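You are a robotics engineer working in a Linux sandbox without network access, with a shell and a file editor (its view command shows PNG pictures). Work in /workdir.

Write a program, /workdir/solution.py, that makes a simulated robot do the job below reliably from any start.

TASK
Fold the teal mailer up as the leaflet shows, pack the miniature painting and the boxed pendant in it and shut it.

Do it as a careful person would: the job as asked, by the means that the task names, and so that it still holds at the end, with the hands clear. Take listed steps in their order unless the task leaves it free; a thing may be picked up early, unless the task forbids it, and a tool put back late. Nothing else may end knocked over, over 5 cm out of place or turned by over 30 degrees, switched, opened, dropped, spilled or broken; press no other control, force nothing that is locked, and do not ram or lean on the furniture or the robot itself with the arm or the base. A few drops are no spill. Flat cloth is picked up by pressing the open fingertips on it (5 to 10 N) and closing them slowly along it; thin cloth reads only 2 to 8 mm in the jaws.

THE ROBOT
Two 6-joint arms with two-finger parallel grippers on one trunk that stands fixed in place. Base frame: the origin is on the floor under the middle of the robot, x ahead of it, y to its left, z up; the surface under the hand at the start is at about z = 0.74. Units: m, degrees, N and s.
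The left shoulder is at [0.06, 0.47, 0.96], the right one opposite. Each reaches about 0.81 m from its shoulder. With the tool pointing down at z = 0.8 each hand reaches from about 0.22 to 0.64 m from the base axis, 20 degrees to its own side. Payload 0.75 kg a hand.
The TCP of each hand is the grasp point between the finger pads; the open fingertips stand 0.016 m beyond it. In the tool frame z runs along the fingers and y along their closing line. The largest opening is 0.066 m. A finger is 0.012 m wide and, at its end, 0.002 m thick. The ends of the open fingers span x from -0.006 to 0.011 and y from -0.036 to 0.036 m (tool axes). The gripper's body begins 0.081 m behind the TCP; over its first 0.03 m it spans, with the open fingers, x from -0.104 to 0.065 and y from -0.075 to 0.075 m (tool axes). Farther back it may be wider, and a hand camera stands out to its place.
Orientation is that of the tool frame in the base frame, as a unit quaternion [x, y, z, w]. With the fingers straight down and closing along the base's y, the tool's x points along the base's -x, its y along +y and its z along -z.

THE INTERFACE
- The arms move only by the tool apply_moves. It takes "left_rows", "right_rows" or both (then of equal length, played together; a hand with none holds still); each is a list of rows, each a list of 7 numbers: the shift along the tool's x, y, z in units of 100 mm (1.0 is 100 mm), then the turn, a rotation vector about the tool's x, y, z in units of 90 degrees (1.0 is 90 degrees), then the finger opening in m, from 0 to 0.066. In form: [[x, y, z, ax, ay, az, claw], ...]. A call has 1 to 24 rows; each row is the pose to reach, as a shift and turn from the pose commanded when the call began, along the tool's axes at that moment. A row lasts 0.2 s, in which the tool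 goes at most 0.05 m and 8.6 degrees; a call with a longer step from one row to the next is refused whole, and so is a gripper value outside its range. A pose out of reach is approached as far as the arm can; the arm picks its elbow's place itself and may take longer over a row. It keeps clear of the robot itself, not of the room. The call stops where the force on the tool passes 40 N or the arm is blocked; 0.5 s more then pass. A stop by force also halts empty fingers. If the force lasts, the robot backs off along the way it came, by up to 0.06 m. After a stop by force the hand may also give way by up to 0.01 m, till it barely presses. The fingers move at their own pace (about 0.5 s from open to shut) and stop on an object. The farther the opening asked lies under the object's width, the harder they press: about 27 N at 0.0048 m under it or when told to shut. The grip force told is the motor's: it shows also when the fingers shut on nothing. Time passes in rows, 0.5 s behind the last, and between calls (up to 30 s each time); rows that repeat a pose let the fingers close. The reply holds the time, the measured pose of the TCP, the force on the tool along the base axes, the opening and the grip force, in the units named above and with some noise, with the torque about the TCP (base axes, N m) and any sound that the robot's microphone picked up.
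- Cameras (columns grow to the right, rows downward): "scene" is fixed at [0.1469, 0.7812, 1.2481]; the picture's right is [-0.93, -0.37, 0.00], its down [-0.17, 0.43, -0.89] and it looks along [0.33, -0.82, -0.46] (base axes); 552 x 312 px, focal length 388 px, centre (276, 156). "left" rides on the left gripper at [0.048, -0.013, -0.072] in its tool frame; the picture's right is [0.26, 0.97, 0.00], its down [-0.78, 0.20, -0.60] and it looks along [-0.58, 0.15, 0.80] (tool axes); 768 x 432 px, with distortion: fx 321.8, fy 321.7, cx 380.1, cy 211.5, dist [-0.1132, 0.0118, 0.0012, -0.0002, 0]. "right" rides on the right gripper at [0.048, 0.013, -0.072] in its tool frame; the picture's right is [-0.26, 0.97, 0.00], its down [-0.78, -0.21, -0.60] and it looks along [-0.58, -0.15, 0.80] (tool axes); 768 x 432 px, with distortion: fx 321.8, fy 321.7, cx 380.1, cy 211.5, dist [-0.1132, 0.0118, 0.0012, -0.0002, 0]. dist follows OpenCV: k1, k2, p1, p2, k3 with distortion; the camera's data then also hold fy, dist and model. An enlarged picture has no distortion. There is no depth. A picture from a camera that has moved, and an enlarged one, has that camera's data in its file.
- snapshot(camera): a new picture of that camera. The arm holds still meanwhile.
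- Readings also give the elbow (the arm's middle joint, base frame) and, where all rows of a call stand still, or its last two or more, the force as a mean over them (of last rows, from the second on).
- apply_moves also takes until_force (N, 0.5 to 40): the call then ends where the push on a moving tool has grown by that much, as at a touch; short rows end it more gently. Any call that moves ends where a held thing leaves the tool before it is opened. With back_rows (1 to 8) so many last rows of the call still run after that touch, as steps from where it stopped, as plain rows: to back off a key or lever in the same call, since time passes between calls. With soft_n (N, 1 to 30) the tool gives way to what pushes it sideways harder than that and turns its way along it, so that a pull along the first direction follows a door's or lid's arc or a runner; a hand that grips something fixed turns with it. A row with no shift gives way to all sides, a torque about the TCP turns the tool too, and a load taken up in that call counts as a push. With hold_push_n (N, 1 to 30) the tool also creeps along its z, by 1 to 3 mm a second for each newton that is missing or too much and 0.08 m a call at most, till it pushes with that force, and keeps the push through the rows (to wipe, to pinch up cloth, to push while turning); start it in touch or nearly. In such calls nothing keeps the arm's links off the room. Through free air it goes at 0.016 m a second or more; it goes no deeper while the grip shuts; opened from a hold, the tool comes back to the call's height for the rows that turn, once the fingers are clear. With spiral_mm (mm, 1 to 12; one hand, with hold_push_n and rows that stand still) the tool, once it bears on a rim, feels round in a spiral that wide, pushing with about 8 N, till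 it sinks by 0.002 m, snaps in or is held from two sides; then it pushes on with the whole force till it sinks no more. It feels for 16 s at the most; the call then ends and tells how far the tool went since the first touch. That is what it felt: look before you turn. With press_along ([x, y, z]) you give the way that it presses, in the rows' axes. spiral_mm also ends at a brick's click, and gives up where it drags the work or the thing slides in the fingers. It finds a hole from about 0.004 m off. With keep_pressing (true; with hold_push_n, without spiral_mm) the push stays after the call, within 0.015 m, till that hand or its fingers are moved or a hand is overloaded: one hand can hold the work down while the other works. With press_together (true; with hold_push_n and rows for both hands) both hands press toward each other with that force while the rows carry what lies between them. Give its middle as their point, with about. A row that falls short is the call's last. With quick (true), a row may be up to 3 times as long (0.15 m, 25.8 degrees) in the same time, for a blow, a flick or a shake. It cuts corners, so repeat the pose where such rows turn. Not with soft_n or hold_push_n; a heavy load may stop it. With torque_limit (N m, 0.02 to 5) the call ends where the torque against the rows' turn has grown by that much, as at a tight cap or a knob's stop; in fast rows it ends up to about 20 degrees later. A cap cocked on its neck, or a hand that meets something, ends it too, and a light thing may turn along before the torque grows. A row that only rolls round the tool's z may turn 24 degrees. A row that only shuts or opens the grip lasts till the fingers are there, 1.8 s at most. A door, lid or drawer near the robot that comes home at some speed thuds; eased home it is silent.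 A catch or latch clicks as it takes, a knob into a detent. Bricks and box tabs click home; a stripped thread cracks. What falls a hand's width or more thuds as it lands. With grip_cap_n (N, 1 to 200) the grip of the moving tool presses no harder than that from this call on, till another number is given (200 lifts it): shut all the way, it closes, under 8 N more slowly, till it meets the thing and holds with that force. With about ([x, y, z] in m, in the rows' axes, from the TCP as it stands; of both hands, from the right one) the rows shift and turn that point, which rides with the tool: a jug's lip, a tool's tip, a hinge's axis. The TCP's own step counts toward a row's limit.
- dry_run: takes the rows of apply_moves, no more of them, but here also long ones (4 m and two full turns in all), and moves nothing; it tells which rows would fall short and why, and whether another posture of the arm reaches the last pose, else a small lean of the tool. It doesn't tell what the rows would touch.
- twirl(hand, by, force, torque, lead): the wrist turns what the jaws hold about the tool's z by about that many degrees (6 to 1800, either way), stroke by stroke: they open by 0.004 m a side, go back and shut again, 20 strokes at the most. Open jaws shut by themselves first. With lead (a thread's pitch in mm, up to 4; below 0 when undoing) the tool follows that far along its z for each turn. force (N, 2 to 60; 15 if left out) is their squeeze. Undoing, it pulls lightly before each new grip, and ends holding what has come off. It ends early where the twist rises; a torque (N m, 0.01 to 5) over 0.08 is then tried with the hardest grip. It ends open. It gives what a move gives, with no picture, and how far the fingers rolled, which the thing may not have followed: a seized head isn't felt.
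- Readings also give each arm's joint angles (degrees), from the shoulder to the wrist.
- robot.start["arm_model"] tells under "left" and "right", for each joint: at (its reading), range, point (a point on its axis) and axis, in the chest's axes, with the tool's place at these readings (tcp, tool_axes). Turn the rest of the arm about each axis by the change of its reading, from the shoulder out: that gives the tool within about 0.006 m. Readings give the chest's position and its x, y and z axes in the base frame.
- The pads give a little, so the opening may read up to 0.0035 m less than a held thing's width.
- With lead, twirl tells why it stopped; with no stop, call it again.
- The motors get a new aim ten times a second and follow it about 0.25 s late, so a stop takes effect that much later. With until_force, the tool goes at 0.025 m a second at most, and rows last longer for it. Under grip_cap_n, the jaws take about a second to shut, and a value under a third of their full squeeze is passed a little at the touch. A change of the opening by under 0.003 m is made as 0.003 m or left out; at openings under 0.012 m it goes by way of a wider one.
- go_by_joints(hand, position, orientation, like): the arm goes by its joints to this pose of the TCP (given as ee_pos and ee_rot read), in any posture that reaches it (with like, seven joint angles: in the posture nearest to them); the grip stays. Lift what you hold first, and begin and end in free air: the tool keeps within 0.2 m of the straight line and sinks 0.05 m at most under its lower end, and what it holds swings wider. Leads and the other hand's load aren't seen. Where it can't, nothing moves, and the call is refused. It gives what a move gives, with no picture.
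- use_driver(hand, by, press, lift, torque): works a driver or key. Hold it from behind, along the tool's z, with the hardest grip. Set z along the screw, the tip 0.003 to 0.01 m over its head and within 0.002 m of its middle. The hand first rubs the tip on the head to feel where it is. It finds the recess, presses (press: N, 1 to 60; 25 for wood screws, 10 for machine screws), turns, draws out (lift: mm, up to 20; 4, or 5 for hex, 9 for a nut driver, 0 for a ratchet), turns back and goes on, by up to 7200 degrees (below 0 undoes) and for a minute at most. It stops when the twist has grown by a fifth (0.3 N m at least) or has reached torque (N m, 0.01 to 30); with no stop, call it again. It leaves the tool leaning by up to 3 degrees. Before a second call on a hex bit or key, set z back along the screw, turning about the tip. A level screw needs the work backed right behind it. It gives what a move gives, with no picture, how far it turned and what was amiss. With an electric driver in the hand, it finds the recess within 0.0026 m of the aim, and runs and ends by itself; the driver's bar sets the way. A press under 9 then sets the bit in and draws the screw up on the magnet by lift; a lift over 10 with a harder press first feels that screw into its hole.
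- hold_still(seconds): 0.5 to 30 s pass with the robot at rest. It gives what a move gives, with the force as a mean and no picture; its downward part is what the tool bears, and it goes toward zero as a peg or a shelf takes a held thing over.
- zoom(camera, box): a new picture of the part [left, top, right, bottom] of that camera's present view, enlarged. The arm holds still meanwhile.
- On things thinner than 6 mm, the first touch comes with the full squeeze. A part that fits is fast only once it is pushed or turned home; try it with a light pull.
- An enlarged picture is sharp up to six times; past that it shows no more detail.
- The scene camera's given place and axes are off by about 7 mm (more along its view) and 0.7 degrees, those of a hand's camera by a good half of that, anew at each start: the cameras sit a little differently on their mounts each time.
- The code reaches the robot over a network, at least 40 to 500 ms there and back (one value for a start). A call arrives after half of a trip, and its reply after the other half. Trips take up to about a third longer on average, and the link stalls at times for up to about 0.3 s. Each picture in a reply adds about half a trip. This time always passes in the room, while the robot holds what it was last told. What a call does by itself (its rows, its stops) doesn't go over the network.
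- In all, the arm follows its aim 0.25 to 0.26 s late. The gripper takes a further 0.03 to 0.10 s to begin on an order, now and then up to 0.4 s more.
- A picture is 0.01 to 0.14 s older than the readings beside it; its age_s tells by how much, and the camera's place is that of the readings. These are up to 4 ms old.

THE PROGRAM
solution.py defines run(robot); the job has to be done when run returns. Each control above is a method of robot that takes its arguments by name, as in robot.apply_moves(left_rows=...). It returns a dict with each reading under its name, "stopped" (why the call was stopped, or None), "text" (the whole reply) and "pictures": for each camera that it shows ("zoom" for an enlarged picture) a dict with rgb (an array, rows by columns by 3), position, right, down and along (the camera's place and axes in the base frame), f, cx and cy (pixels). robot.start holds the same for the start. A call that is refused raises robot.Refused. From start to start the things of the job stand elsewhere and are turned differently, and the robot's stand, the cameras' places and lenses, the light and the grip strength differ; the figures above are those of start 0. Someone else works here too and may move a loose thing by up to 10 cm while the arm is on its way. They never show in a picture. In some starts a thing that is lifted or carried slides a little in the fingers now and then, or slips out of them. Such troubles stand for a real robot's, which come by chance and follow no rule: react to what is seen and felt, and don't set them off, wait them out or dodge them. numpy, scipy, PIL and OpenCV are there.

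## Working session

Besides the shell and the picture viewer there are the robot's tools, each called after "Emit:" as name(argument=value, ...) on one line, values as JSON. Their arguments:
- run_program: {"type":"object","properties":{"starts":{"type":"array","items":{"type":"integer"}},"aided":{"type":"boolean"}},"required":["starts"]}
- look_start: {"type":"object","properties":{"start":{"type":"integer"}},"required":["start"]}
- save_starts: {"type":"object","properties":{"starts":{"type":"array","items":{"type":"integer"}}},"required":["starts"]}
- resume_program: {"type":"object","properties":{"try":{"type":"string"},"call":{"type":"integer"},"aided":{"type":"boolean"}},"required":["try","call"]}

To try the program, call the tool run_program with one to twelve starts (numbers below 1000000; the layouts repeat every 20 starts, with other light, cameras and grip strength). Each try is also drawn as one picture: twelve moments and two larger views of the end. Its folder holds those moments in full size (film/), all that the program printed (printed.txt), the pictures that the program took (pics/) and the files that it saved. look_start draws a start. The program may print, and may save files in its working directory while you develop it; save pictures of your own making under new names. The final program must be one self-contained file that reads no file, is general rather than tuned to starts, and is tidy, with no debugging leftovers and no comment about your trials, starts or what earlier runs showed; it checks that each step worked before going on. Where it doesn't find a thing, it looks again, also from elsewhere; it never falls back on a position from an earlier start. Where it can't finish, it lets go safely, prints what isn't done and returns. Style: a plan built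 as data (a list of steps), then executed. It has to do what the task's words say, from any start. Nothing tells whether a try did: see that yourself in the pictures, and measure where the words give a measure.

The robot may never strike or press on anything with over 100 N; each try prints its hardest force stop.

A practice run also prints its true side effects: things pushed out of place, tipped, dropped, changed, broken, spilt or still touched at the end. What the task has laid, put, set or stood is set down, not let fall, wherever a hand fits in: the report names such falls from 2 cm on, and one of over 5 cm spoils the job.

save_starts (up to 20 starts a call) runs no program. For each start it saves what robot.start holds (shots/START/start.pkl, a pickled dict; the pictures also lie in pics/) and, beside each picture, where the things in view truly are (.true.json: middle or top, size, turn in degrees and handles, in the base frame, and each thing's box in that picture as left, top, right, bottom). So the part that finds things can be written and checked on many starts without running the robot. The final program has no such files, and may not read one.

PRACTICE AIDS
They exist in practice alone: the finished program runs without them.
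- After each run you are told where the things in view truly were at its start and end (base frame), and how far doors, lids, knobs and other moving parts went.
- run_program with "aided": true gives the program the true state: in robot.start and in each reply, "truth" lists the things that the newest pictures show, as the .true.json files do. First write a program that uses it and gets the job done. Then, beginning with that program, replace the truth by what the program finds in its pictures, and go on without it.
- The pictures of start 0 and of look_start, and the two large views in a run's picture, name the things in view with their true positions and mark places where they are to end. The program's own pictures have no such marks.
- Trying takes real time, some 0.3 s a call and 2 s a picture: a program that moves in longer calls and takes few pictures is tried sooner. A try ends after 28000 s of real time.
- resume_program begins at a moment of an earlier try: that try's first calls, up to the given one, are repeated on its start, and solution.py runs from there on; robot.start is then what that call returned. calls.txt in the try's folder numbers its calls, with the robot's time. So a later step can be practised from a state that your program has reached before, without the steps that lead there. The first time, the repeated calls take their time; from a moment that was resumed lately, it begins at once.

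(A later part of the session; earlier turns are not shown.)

```bash
cd /workdir; cat dev/see.py
```

```text
def rectangle(x0, x1, y0, y1):
    return [(x0, y0), (x1, y0), (x1, y1), (x0, y1)]


def mailer_parts():
    """name: (parent, a point of the hinge, its axis, outline), in mm on the flat blank; x to its right, y to its lid."""
    tuck = [(72.4, 209.1), (72.4, 238), (70, 251), (63, 259), (52, 263)]
    parts = {'base': (None, None, None, rectangle(-89.1, 89.1, -52.2, 52.4)),
             'front wall': ('base', (0, -51.4), (-1, 0), rectangle(-85.8, 85.8, -110.4, -50.6)),
             'back wall': ('base', (0, 51.6), (1, 0), rectangle(-85.8, 85.8, 50.8, 111.2)),
             'lid': ('back wall', (0, 110.4), (1, 0), rectangle(-78, 78, 109.6, 210.7)),
             'tuck flap': ('lid', (0, 209.9), (1, 0), tuck + [(-x, y) for x, y in tuck[::-1]])}
    ear = [(84.2, 54.3), (130, 54.3), (132.6, 57.5), (132.6, 93), (106.5, 107), (84.2, 108.5)]
    for side, word in HAND_OF.items():
        for name, parent, x, outline in (
                ('front ear', 'front wall', 85, [(x, -y) for x, y in ear]),
                ('back ear', 'back wall', 85, ear),
                ('outer wall', 'base', 88.3, rectangle(87.5, 148, -53, 53)),
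                ('wall top', f'{word} outer wall', 147.2, rectangle(146.4, 155, -49, 49)),
                ('inner wall', f'{word} wall top', 154.2, [(153.4, -48.7), (211.1, -46), (211.1, 46), (153.4, 48.7)]),
                ('lid wing', 'lid', 77.2, [(76.4, 112), (90, 115), (100, 121.6), (110, 131.5), (120, 144.5),
                                           (126.9, 155), (126.9, 185.5), (76.4, 204.3)])):
            parts[f'{word} {name}'] = (parent, (side * x, 0), (0, -side), [(side * x, y) for x, y in outline])
    return parts


def teal(r, g, b):
    return (g - r > 0.1 * (g + r) + 10) & (b < 1.3 * g) & (g < 1.4 * b), g - r


def purple(r, g, b):
    """The painting's colour, and the pale patches amid it."""
    level = (b - g + np.minimum(r - g, 0)) / (b + g + 20)
    amid = cv2.blur(np.float32((level > 0.09) & (b > 1.05 * r)), (61, 61)) > 0.03
    mask = (level > 0.06) & (b > 0.97 * r) | amid & (level > 0.005) & (b > 110)
    return cv2.morphologyEx(np.uint8(mask), cv2.MORPH_OPEN, disc(3)) > 0, 300 * np.minimum(level, 0.12)


def pink(r, g, b):
    return (b - g > 0.02 * (b + g) + 3) & (r > 1.12 * g) & (r >= b), b - g


def tint_of(picture):
    """A camera's colour cast, told by the dark grey robot that fills much of its picture."""
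    r, g, b = cv2.GaussianBlur(np.asarray(picture['rgb'], np.float32), (0, 0), 0.7).transpose(2, 0, 1)
    robot = (20 < g) & (g < 100) & (abs(r - g) < 0.25 * (r + g)) & (abs(b - g) < 0.25 * (b + g))
    if robot.mean() < 0.05:
        return np.ones(3, np.float32)
    return np.float32([np.median(channel[robot] / g[robot]) for channel in (r, g, b)]) / np.float32([1.01, 1, 1.02])


def disc(size):
    return cv2.getStructuringElement(cv2.MORPH_ELLIPSE, (size, size))


def unit(v):
    return v / np.maximum(np.linalg.norm(v, axis=-1, keepdims=True), 1e-12)


def sample(image, uv, outside=0):
    flat = np.clip(uv.reshape(-1, 2), -9, 9999).astype(np.float32)
    out = [cv2.remap(image, part[None], None, cv2.INTER_LINEAR, borderValue=outside)[0]
           for part in np.split(flat, range(30000, len(flat), 30000)) if len(part)]
    return np.concatenate(out or [np.zeros(0)]).reshape(uv.shape[:-1])


class View:
    """A picture and where it was taken from."""

    def __init__(self, picture, tint, trim, hand=None):
        self.picture, self.trim, self.side = picture, trim, hand.side if hand else 0
        self.q = hand.q if hand else None
        self.f = picture['f']
        self.slip = np.zeros(6)     # this picture's own shift and turn, beyond the trim
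        self.rgb = cv2.GaussianBlur(np.asarray(picture['rgb'], np.float32) / tint, (0, 0), 0.7).transpose(2, 0, 1)
        r, g, b = self.rgb
        grey = ((abs(r - g) < 0.06 * (r + g) + 7) & (abs(g - b) < 0.08 * (g + b) + 7) & (r - b < 0.07 * (r + b) + 4)
                & (g < 125))
        self.machine = cv2.dilate(cv2.morphologyEx(grey.astype(np.uint8), cv2.MORPH_OPEN, disc(9)), disc(5)) > 0
        self.maps = {}
        self.settle()

    def settle(self, slip=None):
        """Work out the camera's place and axes, and how they change with its trim and slip."""
        if slip is not None:
            self.slip[:] = slip
        place = np.array(self.picture['position'], float)
        axes = Rot.from_matrix(np.array([self.picture[k] for k in ('right', 'down', 'along')]).T).as_matrix()
        R, self.motion = np.eye(3), np.zeros((6, 18))
        if self.side:
            (p0, R0), (p, R, points, joints) = forward(self.side, self.q), chain(self.side, self.q, self.trim)
            place, axes = p + R @ R0.T @ (place - p0), R @ R0.T @ axes
            self.motion[:, :6] = np.c_[np.cross(joints, place - points), joints].T
            self.motion[:, 6:12] = np.eye(6)
            self.motion[:3, 9:12] = np.cross(np.eye(3), place - points[0]).T
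        self.motion[:3, 12:15] = self.motion[3:, 15:] = R
        self.place = place + R @ self.trim[12:15] + self.slip[:3]
        self.axes = rotation(self.slip[3:]) @ rotation(R @ self.trim[15:]) @ axes

    def pixels(self, points):
        x, y, z = np.moveaxis((points - self.place) @ self.axes, -1, 0)
        x, y = x / np.maximum(z, 1e-3), y / np.maximum(z, 1e-3)
        k1, k2, p1, p2, k3 = self.picture.get('dist', np.zeros(5))
        r2 = np.minimum(x * x + y * y, 4)
        k = 1 + r2 * (k1 + r2 * (k2 + r2 * k3))
        x, y = x * k + 2 * p1 * x * y + p2 * (r2 + 2 * x * x), y * k + p1 * (r2 + 2 * y * y) + 2 * p2 * x * y
        return np.stack([self.f * x + self.picture['cx'] - 0.5,
                         self.picture.get('fy', self.f) * y + self.picture['cy'] - 0.5], -1)

    def shows(self, colour):
        """Per pixel: 1 in this colour, -1 not, 0 where something may hide it; and the colour's slopes."""
        if colour not in self.maps:
            mask, level = colour(*self.rgb)
            hidden = self.machine
            if colour is not teal:
                mask = cv2.morphologyEx(mask.astype(np.uint8), cv2.MORPH_CLOSE, disc(9)) > 0
                if not self.side:
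                    hidden = hidden | (cv2.dilate(np.uint8(teal(*self.rgb)[0]), disc(5)) > 0)
            self.maps[colour] = (np.where(mask, 1, np.where(hidden, 0, -1)).astype(np.float32),
                                 *(cv2.Sobel(level, cv2.CV_32F, *d) / 8 for d in ((1, 0), (0, 1))))
        return self.maps[colour]


class Thing:
    """Convex plates hinged to one another, standing on the table. State: x, y, yaw and each hinge's angle."""

    def __init__(self, name, colour, thickness, parts, cut=False):
        self.name, self.colour, self.parts, self.names = name, colour, parts, list(parts)
        self.thickness, self.floor = thickness / 1000, TABLE
        self.state = np.zeros(2 + len(parts))
        self.lying = 0      # the part that lies flat on the table
        outlines = [cv2.convexHull(np.float32(part[3]))[:, 0].astype(float) / 1000 for part in parts.values()]

        def inside(p, outline):
            return cv2.pointPolygonTest(np.float32(outline * 1000), tuple(p * 1000), False) > 0

        self.moves = np.eye(len(parts), dtype=bool)     # [part, hinge]: whether that hinge carries that part
        self.planes, rims, face = [], [], []
        for i, (outline, (parent, *_)) in enumerate(zip(outlines, parts.values())):
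            if parent:
                self.moves[i] |= self.moves[self.names.index(parent)]
            planes = [(0, 0, 1, self.thickness, 1), (0, 0, -1, 0, 1)]
            for a, b in zip(outline, np.roll(outline, -1, 0)):
                d, n = unit(b - a), max(1, round(np.linalg.norm(b - a) / (0.005 if cut else 0.002)))
                crease = any(inside((a + b) / 2, other) for other in outlines if other is not outline)
                planes.append((d[1], -d[0], 0, d[1] * a[0] - d[0] * a[1], crease or not cut))
                rims += [(i, *(a + (b - a) * (k + 0.5) / n), z, *d, 0) for k in range(n) for z in (0, self.thickness)]
            self.planes.append(np.array(planes, float))
            step = 0.016 if cut else 0.008
            grid = np.mgrid[-0.3:0.3:step, -0.3:0.3:step].reshape(2, -1).T + step / 2
            grid = grid[(grid @ self.planes[i][2:, :2].T < self.planes[i][2:, 3]).all(1)]
            face += [(i, *p, z) for p in grid for z in ((self.thickness,) if cut else (0, self.thickness))]
        self.rims, self.face = np.array(rims), np.array(face)

    @property
    def centre(self):
        return np.array([*self.state[:2], self.floor])

    @property
    def yaw(self):
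        return np.degrees(self.state[2])

    def __getitem__(self, name):
        return np.degrees(self.state[2 + self.names.index(name)])

    def bend(self, hinges, deg):
        self.state[[2 + self.names.index(name) for name in hinges]] = np.radians(deg)

    def point(self, name, x, y):
        """Where this point (mm on the flat blank) of that part's underside is."""
        return self.placed(np.array([[self.names.index(name), x / 1000, y / 1000, 0]]))[0]

    def frames(self):
        """Each part's axes and origin, and a point and the direction of its hinge (of the first: the upright)."""
        R, t, point, axis = [rot_z(self.state[2])], [self.centre], [self.centre], [np.array([0, 0, 1.0])]
        for (parent, pivot, way, _), angle in zip(list(self.parts.values())[1:], self.state[3:]):
            k, way = self.names.index(parent), np.array([*way, 0.0])
            pivot = np.array([*np.divide(pivot, 1000), self.thickness / 2])
            point.append(t[k] + R[k] @ pivot)
            axis.append(R[k] @ way)
            R.append(R[k] @ rotation(way * angle))
            t.append(point[-1] - R[-1] @ pivot)
        R, t, point, axis = map(np.array, (R, t, point, axis))
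        if self.lying:
            back, pivot = R[0] @ R[self.lying].T, point[self.lying].copy()
            R, t = back @ R, (t - pivot) @ back.T + pivot
            point[1:], axis[1:] = (point[1:] - pivot) @ back.T + pivot, axis[1:] @ back.T
        return R, t, point, axis

    def placed(self, rows, frames=None):
        R, t, *_ = frames or self.frames()
        part = rows[:, 0].astype(int)
        return np.einsum('nij,nj->ni', R[part], rows[:, 1:4]) + t[part]

    def cast(self, origin, rays, frames):
        """How far each ray goes till it meets the thing, and whether it meets its colour there."""
        far, coloured = np.full(len(rays), 9.0), np.zeros(len(rays), bool)
        for planes, R, t in zip(self.planes, *frames[:2]):
            normals = planes[:, :3] @ R.T
            toward = normals @ rays.T
            reach = (planes[:, 3] - 5e-5 - normals @ (origin - t))[:, None] / (toward + 1e-12)
            entries = np.where(toward < 0, reach, -np.inf)
            entry = entries.max(0)
            hit = (entry > 0) & (entry < far) & (entry < np.where(toward < 0, np.inf, reach).min(0))
            far[hit], coloured[hit] = entry[hit], planes[entries[:, hit].argmax(0), 4] > 0
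        return far, coloured

    def match(self, view, radius, only=None, overlaps=True):
        """For the edges that this view should show: their parts, how many pixels off each is found (nan: not
        found), how that changes with the state and with the camera, and how uncertain it is."""
        frames, (shown, slope_u, slope_v) = self.frames(), view.shows(self.colour)
        rims = self.rims if only is None else self.rims[only[self.rims[:, 0].astype(int)]]
        points = self.placed(rims, frames)
        keep = sample(abs(shown), view.pixels(points)) > (0.5 if radius < 8 else -1)
        rims, points = rims[keep], points[keep]
        part, rays = rims[:, 0].astype(int), unit(points - view.place)
        far = np.linalg.norm(points - view.place, axis=1)
        out = unit(np.cross(rays, np.einsum('nij,nj->ni', frames[0][part], rims[:, 4:])))
        probes = rays + out * np.array([0, -2.5, -0.8, 0.8, 2.5])[:, None, None] / view.f
        met, coloured = (a.reshape(5, -1) for a in self.cast(view.place, probes.reshape(-1, 3), frames))
        border = (coloured[1] == coloured[2]) & (coloured[2] != coloured[3]) & (coloured[3] == coloured[4])
        overlap = coloured[1] & coloured[4] & (abs(met[2] - met[3]) > 0.012) & (overlaps and radius < 8)
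        keep = (met[0] > far - 0.001) & (border | overlap) & (far > 0.03)
        out = out * np.where(coloured[1], 1, -1)[:, None]
        part, points, far, overlap, out = (a[keep] for a in (part, points, far, overlap, out))

        uv = view.pixels(points)
        way = view.pixels(points + out * far[:, None] / view.f) - uv
        steps = np.arange(-radius - 3, radius + 4)
        line = uv[:, None] + way[:, None] * steps[:, None]
        seen, gu, gv = (sample(image, line) for image in (shown, slope_u, slope_v))
        fall = -(gu * way[:, :1] + gv * way[:, 1:])
        fall[overlap] = abs(fall[overlap])
        before, peak, after = fall[:, 2:-4], fall[:, 3:-3], fall[:, 4:-2]
        sides = np.where(overlap[:, None], np.minimum(seen[:, :-6], seen[:, 6:]) > 0,
                         (seen[:, 1:-5] > 0) & (seen[:, 5:-1] < -0.3))
        found = ((peak >= before) & (peak > after) & (peak > 3) & sides
                 & (peak > 0.75 * np.hypot(gu, gv)[:, 3:-3] * np.linalg.norm(way, axis=1)[:, None]))
        offsets = steps[3:-3] + 0.5 * (before - after) / np.minimum(before - 2 * peak + after, -1e-6)
        nearest = np.where(found, abs(offsets), np.inf).argmin(1)
        offset = np.where(found.any(1), offsets[np.arange(len(uv)), nearest], np.nan)
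        visible = abs(seen[:, radius:radius + 7])
        keep = found.any(1) | (visible.min(1) > 0.01) & (visible.mean(1) > 0.7)

        pull = out * view.f / far[:, None]
        moves = self.moves[part] - 1.0 * (self.moves[self.lying] & ~self.moves[0])
        by_turns = np.einsum('ni,nki->nk', pull, np.cross(frames[3], points[:, None] - frames[2])) * moves
        by_camera = -np.c_[pull, np.cross(points - view.place, pull)]
        noise = np.hypot(0.5 + 0.6 * overlap, 0.0005 * view.f / far)
        return [a[keep] for a in (part, offset, np.c_[pull[:, :2], by_turns], by_camera, noise)]

    def evidence(self, views, only=None, radius=3, overlaps=False):
        """How many border points are found where they should be, and how many are looked for."""
        matches = [self.match(view, radius, only, overlaps) for view in views]
        return sum((abs(m[1]) < radius - 2 + 1.5 * m[4]).sum() for m in matches), sum(len(m[1]) for m in matches)

    def search(self, views, reach, step, swing, stride):
        """Move to the place within reach (m) and swing (degrees) that covers most of the colour."""
        points = self.placed(self.face) - self.centre
        shifts = np.mgrid[-reach:reach + 1e-6:step, -reach:reach + 1e-6:step, 0:1].reshape(3, -1).T
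        turns = np.arange(-swing, swing + 1e-6, stride)
        scores = np.array([sum(sample(view.shows(self.colour)[0],
                                      view.pixels(self.centre + shifts[:, None] + points @ yawed(a).T)).mean(1)
                               for view in views) for a in turns])
        scores -= 0.004 * ((shifts ** 2).sum(1) / reach ** 2 + (turns[:, None] / max(swing, 1)) ** 2)
        a, k = np.unravel_index(scores.argmax(), scores.shape)
        self.state[:3] += [*shifts[k, :2], np.radians(turns[a])]

    def cover(self, views):
        """The share of its faces, as far as they may be seen, that shows its colour."""
        seen = np.array([sample(view.shows(self.colour)[0], view.pixels(self.placed(self.face))) for view in views])
        return (seen > 0.5).sum() / max(1, (abs(seen) > 0.5).sum())

    def carried(self, hinges):
        return self.moves[:, [self.names.index(name) for name in hinges]].any(1)

    def scan(self, views, hinges, options, only):
        """Give these hinges those of the angles that the pictures bear out best; in doubt, what they have."""
        scores, expected = [], [self[name] for name in hinges]
        for angles in options:
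            self.bend(hinges, angles)
            good, tried = self.evidence(views, only, 4, overlaps=True)
            scores.append(good - 0.4 * tried - 0.12 * np.abs(np.subtract(angles, expected)).mean())
        self.bend(hinges, options[np.argmax(scores)])

    def fit(self, views, spread, radii, slip=(0.0006, 0.15), trims=(), only=None):
        """Fit the state (known to within spread) and these camera trims to the borders."""
        n = len(self.state)
        blocks = [self.state, *(trim for trim, _ in trims), *(view.slip for view in views)]
        means = np.r_[self.state, np.zeros(18 * len(trims) + 6 * len(views))]
        slips = np.tile(np.repeat([slip[0], np.radians(slip[1])], 3), len(views))
        prior = np.r_[spread, *(s for _, s in trims), slips] ** -2.0
        for radius in radii:
            rows = []
            for i, view in enumerate(views):
                _, offset, by_state, by_camera, noise = self.match(view, radius, only)
                J = np.zeros((len(offset), len(means)))
                J[:, :n] = by_state
                for k, (trim, _) in enumerate(trims):
                    if trim is view.trim:
                        J[:, n + 18 * k:][:, :18] = by_camera @ view.motion
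                J[:, len(means) - 6 * len(views) + 6 * i:][:, :6] = by_camera
                rows.append(np.c_[offset, noise, J][np.isfinite(offset)])
            rows = np.concatenate(rows)
            offset, noise, J, change = rows[:, 0], rows[:, 1], rows[:, 2:], np.zeros(len(means))
            for tolerance in (radius, radius / 2, radius / 4, radius / 6, radius / 6):
                weight = 1 / (1 + ((offset - J @ change) / np.maximum(tolerance, noise)) ** 2) ** 2 / (2 * noise) ** 2
                information = J.T @ (J * weight[:, None]) + np.diag(prior)
                change = np.linalg.solve(information, J.T @ (weight * offset) + prior * (means - np.concatenate(blocks)))
            for block, part in zip(blocks, np.split(change, np.cumsum([len(b) for b in blocks]))):
                block += part
            for view in views:
                view.settle()


class Item(Thing):
    """A small flat box, to be gripped across its width."""

    def __init__(self, name, colour, width, length, height):
        outline = rectangle(-width / 2, width / 2, -length / 2, length / 2)
        super().__init__(name, colour, height, {'body': (None, None, None, outline)})
        self.width, self.radius = width / 1000, np.hypot(width, length) / 2000
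        self.symmetry = 90 if width == length else 180
```

```bash
cd /workdir; cat dev/bench.py
```

```text
ARM_SPREAD = np.r_[np.radians([2, 1, 1, 3.5, 2, 2]), np.repeat([0.004, 0.005, 0.004, 0.007], 3)]
SCENE_SPREAD = np.r_[np.full(12, 1e-4), np.repeat([0.008, 0.012], 3)]
# For the right hand: fingertip (x, distance to its side, height), the camera's heading, where to and how far it leans.
SURVEY_POSES = [((0.32, 0.14, 0.17), 15, 270, 0), ((0.32, 0.15, 0.10), 0, 270, 45), ((0.35, 0.19, 0.10), 75, 345, 45),
                ((0.42, 0.19, 0.14), 165, 180, 45), ((0.46, 0.23, 0.17), 195, 255, 45)]
LOOKOUTS = [(0.32, 0.20, 0.17), (0.28, 0.21, 0.12), (0.38, 0.24, 0.20)]
SIDE_LOOKOUT = (0.32, 0.26, 0.17)
ITEM_LOOKOUTS = [(0.30, 0.28, 0.20), (0.30, 0.42, 0.20), (0.42, 0.34, 0.20)]
ALL_OVER = list(product((0.3, 0.48), (-0.45, -0.27, -0.09, 0.09, 0.27, 0.45)))
REACHING_IN = (270, 19, 90)
# Ways to keep the mailer in place with one hand: its lean, its opening, how hard it presses down, and its way to the
# spot, which is the last point.
HOLDS = {'front': ((49, 36, 175), 0.0, 22, [(100, 0, 110), (6, 22, 60), (6, 22, 12), (6, 22, 3)]),
         'middle': ((-40, 4, 56), 0.0, 22, [(120, -10, 120), (2, -4, 80), (2, -4, 12), (2, -4, 3)]),
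         'wall': ((12, 39, 137), 0.0, 22, [(160, -15, 120), (122, -12, 50), (122, -12, 12), (122, -12, 3)]),
         'inside': ((-35, 10, 89), 0.0, 19, [(190, -22, 130), (56, -24, 90), (46, -10, 12), (46, -10, 3)]),
         'box': ((270, 17, 90), 0.05, 22, [(130, -40, 150), (9, -24, 90), (9, -3, 12), (9, 0, 3)]),
         'behind': ((30, 62, 108), 0.0, 0, [(170, 70, 100), (100, 85, 55), (8, 70, 45), (8, 56, 45)])}
CELL, CORNER = 0.004, np.array([0.1, -0.62])


def beside(hand, x, y, z):
    return np.array([x, -hand.side * y, TABLE + z])


def leaning(camera, toward, by):
    """Tool axes: fingers down, the camera at this heading, then the whole leant over."""
    return turn(heading(toward + 90), by) @ yawed(camera) @ np.diag([1, -1, -1.0])


def facing(tip, target):
    """Tool axes at which the camera sees the target clear of the fingers."""
    back = tip - target
    toward = np.degrees(np.arctan2(back[1], back[0]))
    return leaning(toward, toward, np.degrees(np.arccos(unit(back)[2])) - 6)


class Frame:
    """The mailer's axes for one hand, in mm and degrees: x toward that hand's side, y toward the lid."""

    def __init__(self, mailer, side):
        self.mailer, self.side = mailer, side

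    @property
    def axes(self):
        return yawed(self.mailer.yaw) * [self.side, 1, 1]

    def along(self, *vector):
        return self.axes @ np.ravel(vector)

    def at(self, *point):
        return self.mailer.centre + self.along(*point) / 1000

    def local(self, point):
        return self.axes.T @ (point - self.mailer.centre) * 1000

    def lean(self, toward, by, camera):
        return self.axes @ leaning(camera, toward, by) * [1, self.side, 1]

    def tool(self, line, back, aside, camera):
        """Closing along this heading, leant back toward it and aside (+90), the camera on that side (1) or not (-1)."""
        return (self.axes @ yawed(line) @ turn([0, 1, 0], back) @ turn([1, 0, 0], -aside) @ leaning(90 * camera, 0, 0)
                * [1, self.side, 1])


class Bench(Arms):
    """The arms, and what the cameras tell of the things before them."""

    def __init__(self, robot):
        super().__init__(robot)
        self.mailer = Thing('mailer', teal, 3, mailer_parts(), cut=True)
        self.items = {item.name: item for item in (Item('miniature painting', purple, 51, 76, 17),
                                                   Item('boxed pendant', pink, 52, 52, 18))}
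        for hand in self.hands.values():
            hand.box = Frame(self.mailer, hand.side)
        self.scene_trim = np.zeros(18)
        self.tints = {camera: tint_of(picture) for camera, picture in robot.start['pictures'].items()}
        self.overview = None    # the scene camera's whole view
        self.holder = self.holding = None   # the hand that pins the mailer, and how
        self.watching = set()   # hands that wait at a lookout
        self.loose = set()      # hinges that may drift
        self.doubts = {}        # hinges that have been worked: the angles that they may now have
        self.springy = {}       # likewise, hinges that may spring open at any time
        self.fresh = False      # whether nothing has moved since the last look

    def play(self, paths, **options):
        self.watching -= set(paths)
        self.fresh = False
        super().play(paths, **options)

    def withdraw(self, *hands, lookout=LOOKOUTS[0], target=None):
        target = self.mailer.centre * [1, 0.5, 1] + [0.02, 0, 0.03] if target is None else target
        moves = []
        for hand in hands:
            hand.finger, hand.squeeze = 0, 0.0
            tip = beside(hand, *lookout)
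            moves.append((hand, tip, facing(tip, target), OPEN))
        if moves:
            self.fly(*moves)
        self.watching |= set(hands)

    def watch_side(self, hand):
        self.withdraw(hand, lookout=SIDE_LOOKOUT, target=hand.box.at(130, 0, 0))

    def release(self):
        hand, self.holder = self.holder, None
        if hand:
            self.go(hand, (None,), *[(hand.box.at(point),) for point in HOLDS[self.holding][3][2::-1]])
            self.withdraw(hand)

    def hand_view(self, hand):
        picture = self.take(self.robot.snapshot(camera=hand.name))['pictures'][hand.name]
        return View(picture, self.tints[hand.name], hand.trim, hand)

    def scene_view(self, thing, margin):
        """The scene camera's picture, enlarged round this thing."""
        uv = self.overview.pixels(thing.placed(thing.rims))
        pad = margin * self.overview.f / np.linalg.norm(thing.centre - self.overview.place)
        size = np.array(self.overview.rgb.shape[:0:-1])
        low = np.clip(uv.min(0) - pad, 0, size - 50)
        box = [int(v) for v in (*low, *np.clip(uv.max(0) + pad, low + 50, size))]
        picture = self.take(self.robot.zoom(camera='scene', box=box))['pictures']['zoom']
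        return View(picture, self.tints['scene'], self.scene_trim)

    def find_blank(self, views):
        """Try the blank turned every way, and keep the pose that the first picture bears out best."""
        blank, found = self.mailer, []
        for yaw in range(-270, 90, 45):
            blank.state[:] = 0
            blank.state[:3] = 0.4, 0, np.radians(yaw)
            blank.search(views, 0.24, 0.03, 15, 15)
            blank.search(views[:1], 0.048, 0.008, 18, 3)
            blank.fit(views[:1], self.spread(), (10, 5, 3))
            good, tried = blank.evidence(views[:1])
            found.append((good / max(tried, 100), *blank.state))
            views[0].settle(0)
        share, *blank.state[:] = max(found)
        blank.state[2] = (blank.state[2] + 1.5 * np.pi) % (2 * np.pi) - 1.5 * np.pi
        return share > 0.65

    def calibrate(self, views):
        """Learn the arms' and cameras' errors from pictures of the flat blank; tell whether they all agree."""
        blank, known = self.mailer, self.mailer.state.copy()
        trims = [(hand.trim, ARM_SPREAD) for hand in self.hands.values()] + [(self.scene_trim, SCENE_SPREAD)]

        def agrees(view):
            good, tried = blank.evidence([view])
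            return good > 0.7 * tried > 30

        for view in views:
            blank.search([view], 0.056, 0.008, 12, 3)
            angle, seen_at = known[2] - blank.state[2], blank.centre
            blank.state[:] = known
            view.slip[:] = *(blank.centre + rot_z(angle) @ (view.place - seen_at) - view.place), 0, 0, angle
            view.settle()
            blank.fit([view], np.full(len(known), 1e-4), (30, 20, 12, 6, 3), (0.03, 4))
        clear = [view for view in views if agrees(view)]
        if len(clear) < 7:
            return False
        blank.fit(clear, self.spread(), (4, 4), (0.005, 1), trims)
        blank.fit(clear, self.spread(), (4, 3), (0.0005, 0.15), trims)
        for view in views:
            view.settle(None if view in clear else 0)
        blank.fit(views, self.spread(), (8, 4, 3), (0.0005, 0.15), trims)
        self.overview.settle(0)
        sound = [view.side for view in views if agrees(view) and np.linalg.norm(view.slip[:3]) < 0.003]
        return 0 in sound and min(sound.count(side) for side in HAND_OF) >= 4

    def map_table(self, views):
        """Find the table's near edge, and for each place on it how far the bare top goes on."""
        grid = np.dstack([*(np.mgrid[:175, :310] * CELL + CORNER[:, None, None]), np.full((175, 310), TABLE)])
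        covered = np.zeros(grid.shape[:2], np.uint8)
        for thing in (self.mailer, *self.items.values()):
            for part in range(len(thing.names)):
                cells = (thing.placed(thing.rims[thing.rims[:, 0] == part])[:, 1::-1] - CORNER[::-1]) / CELL
                cv2.fillConvexPoly(covered, cv2.convexHull(np.int32(cells.round())), 1)
        covered = covered > 0
        near = ~covered & (np.linalg.norm(grid - self.mailer.centre - [0.05, 0, 0], axis=2) < 0.25)
        bare, seen = 0, 1e-6
        for view in views:
            uv = view.pixels(grid)
            r, g, b = (sample(channel, uv) for channel in view.rgb)
            shown = sample(1 - np.float32(view.machine), uv) > 0.99
            if (shown & near).sum() > 300:
                warmth = (r - b) / (r + g + b + 1)
                weight = shown / ((grid - view.place) ** 2).sum(2)
                bare, seen = bare + weight * (warmth > 0.55 * np.median(warmth[shown & near])), seen + weight
        blocked = cv2.morphologyEx(np.uint8((bare < 0.45 * seen) & ~covered), cv2.MORPH_OPEN, disc(15))
        _, labels, stats, _ = cv2.connectedComponentsWithStats(blocked)
        blocked = (labels > 0) & (stats[labels, cv2.CC_STAT_AREA] > 300)
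        self.edge = CORNER[0] + CELL * np.median(blocked[:, 80:230].argmin(0))
        blocked[grid[..., 0] < self.edge + 0.05] = False
        self.room = cv2.distanceTransform(np.uint8(~blocked), cv2.DIST_L2, 5) * CELL

    def room_at(self, points):
        return sample(self.room, ((points[..., :2] - CORNER) / CELL)[..., ::-1])

    def spread(self):
        return np.r_[0.02, 0.02, 0.1, [0.07 if name in self.loose else 0.003 for name in self.mailer.names[1:]]]

    def doubt(self, hinges, expected, options):
        """Note that these hinges are about to be worked, and at which angles they may end."""
        self.mailer.bend(hinges, expected)
        self.doubts[tuple(hinges)] = options
        self.loose |= set(hinges)

    def read_mailer(self, views):
        """Bring the mailer's state into line with these pictures, if they show it."""
        mailer, before, slip = self.mailer, self.mailer.state.copy(), (0.001, 0.2)
        open_hinges = [name for hinges in self.doubts for name in hinges]
        sure = ~mailer.carried(open_hinges)
        tipped = [mailer.names.index('back wall')] * bool(5 < mailer['back wall'] < 60)    # the lid outweighs the base
        for search, mailer.lying in product((None, (0.024, 0.004, 8, 2), (0.13, 0.01, 40, 5)), (0, *tipped)):
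            if search:
                mailer.search(views, *search)
            mailer.fit(views, self.spread(), (12, 6, 3), slip, only=sure)
            good, tried = mailer.evidence(views, sure)
            if good > 0.6 * tried > 25:
                break
            mailer.state[:], mailer.lying = before, 0
            for view in views:
                view.settle(0)
        else:
            return False
        for hinges in sorted(self.doubts, key=lambda names: mailer.names.index(names[0])):
            open_hinges = [name for name in open_hinges if name not in hinges]
            mailer.scan(views, hinges, self.doubts[hinges], ~mailer.carried(open_hinges))
        mailer.fit(views, self.spread(), (6, 3), slip)
        self.doubts, mailer.lying = dict(self.springy), 0
        return True

    def look(self):
        """Find the mailer and its angles anew, from other lookouts too if need be."""
        for again, lookout in enumerate(LOOKOUTS):
            if self.fresh:
                return
            watchers = [hand for hand in self.hands.values() if hand in self.watching]
            if again:
                self.withdraw(*watchers, lookout=lookout)
            views = [self.scene_view(self.mailer, 0.12 if again else 0.04), *map(self.hand_view, watchers)]
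            self.fresh = self.read_mailer(views)
        if not self.fresh:
            raise Trouble('the mailer cannot be made out')

    def is_inside(self, item):
        return (abs(self.hands[1].box.local(item.centre)[:2]) < [85, 52]).all()

    def read_item(self, item, views, reach, spots=()):
        """Find the item where it was, or within this reach of there or of these spots, on the table or in the mailer."""
        best = before = 0.6, item.state.copy(), item.floor
        for spot in (None, before[1][:2], *spots):
            if spot is not None:
                item.state[:2] = spot
                item.search(views, reach, 0.012, item.symmetry / 2, 30)
                item.search(views, 0.012, 0.003, 24, 6)
            item.floor = TABLE + self.mailer.thickness * self.is_inside(item)
            for radii in ((32, 16, 8), (8, 4)):
                item.fit(views, [0.01, 0.01, 0.2], radii, (0.001, 0.2))
                good, tried = item.evidence(views, radius=4)
                for view in views:
                    view.settle(0)
            share = good / max(tried, 50) * min(1, item.cover(views) + 0.3)
            alone = all(np.linalg.norm(item.centre - other.centre) > 0.035
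                        for other in self.items.values() if other is not item)
            if alone and share > best[0]:
                best = share, item.state.copy(), item.floor
            item.state[:] = before[1]
        _, item.state[:], item.floor = best
        return best is not before

    def find(self, item):
        """Look for the item where it was, then all over the table from several places, then in the mailer."""
        before = item.state.copy()
        if self.read_item(item, [self.scene_view(item, 0.12)], 0.12):
            if np.linalg.norm(item.state[:2] - before[:2]) < 0.02:
                item.state[:] = before
            return
        self.release()
        views, free = [], list(self.hands.values())
        for place in ITEM_LOOKOUTS:
            self.fly(*[(hand, beside(hand, *place), leaning(180, 0, 0), OPEN) for hand in free])
            views += map(self.hand_view, free)
            found = self.read_item(item, views, 0.096, ALL_OVER)
            if found:
                break
        self.withdraw(*free)
        if not found and self.mailer['back wall'] > 45:
            self.fly((free[0], free[0].box.at(125, -60, 120), free[0].box.lean(*REACHING_IN)))
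            found = self.peek(free[0], item)
        if not found:
            raise Trouble(f'the {item.name} cannot be found')

    def peek(self, hand, item):
        """Look into the mailer from above; tell whether the item is there."""
        self.fly((hand, hand.box.at(15, -24, 116), hand.box.lean(*REACHING_IN), OPEN))
        if not self.is_inside(item):
            item.state[:2] = self.mailer.state[:2]
        found = self.read_item(item, [self.hand_view(hand)], 0.06)
        self.fly((hand, hand.box.at(100, -50, 140)))
        self.withdraw(hand)
        return found
```

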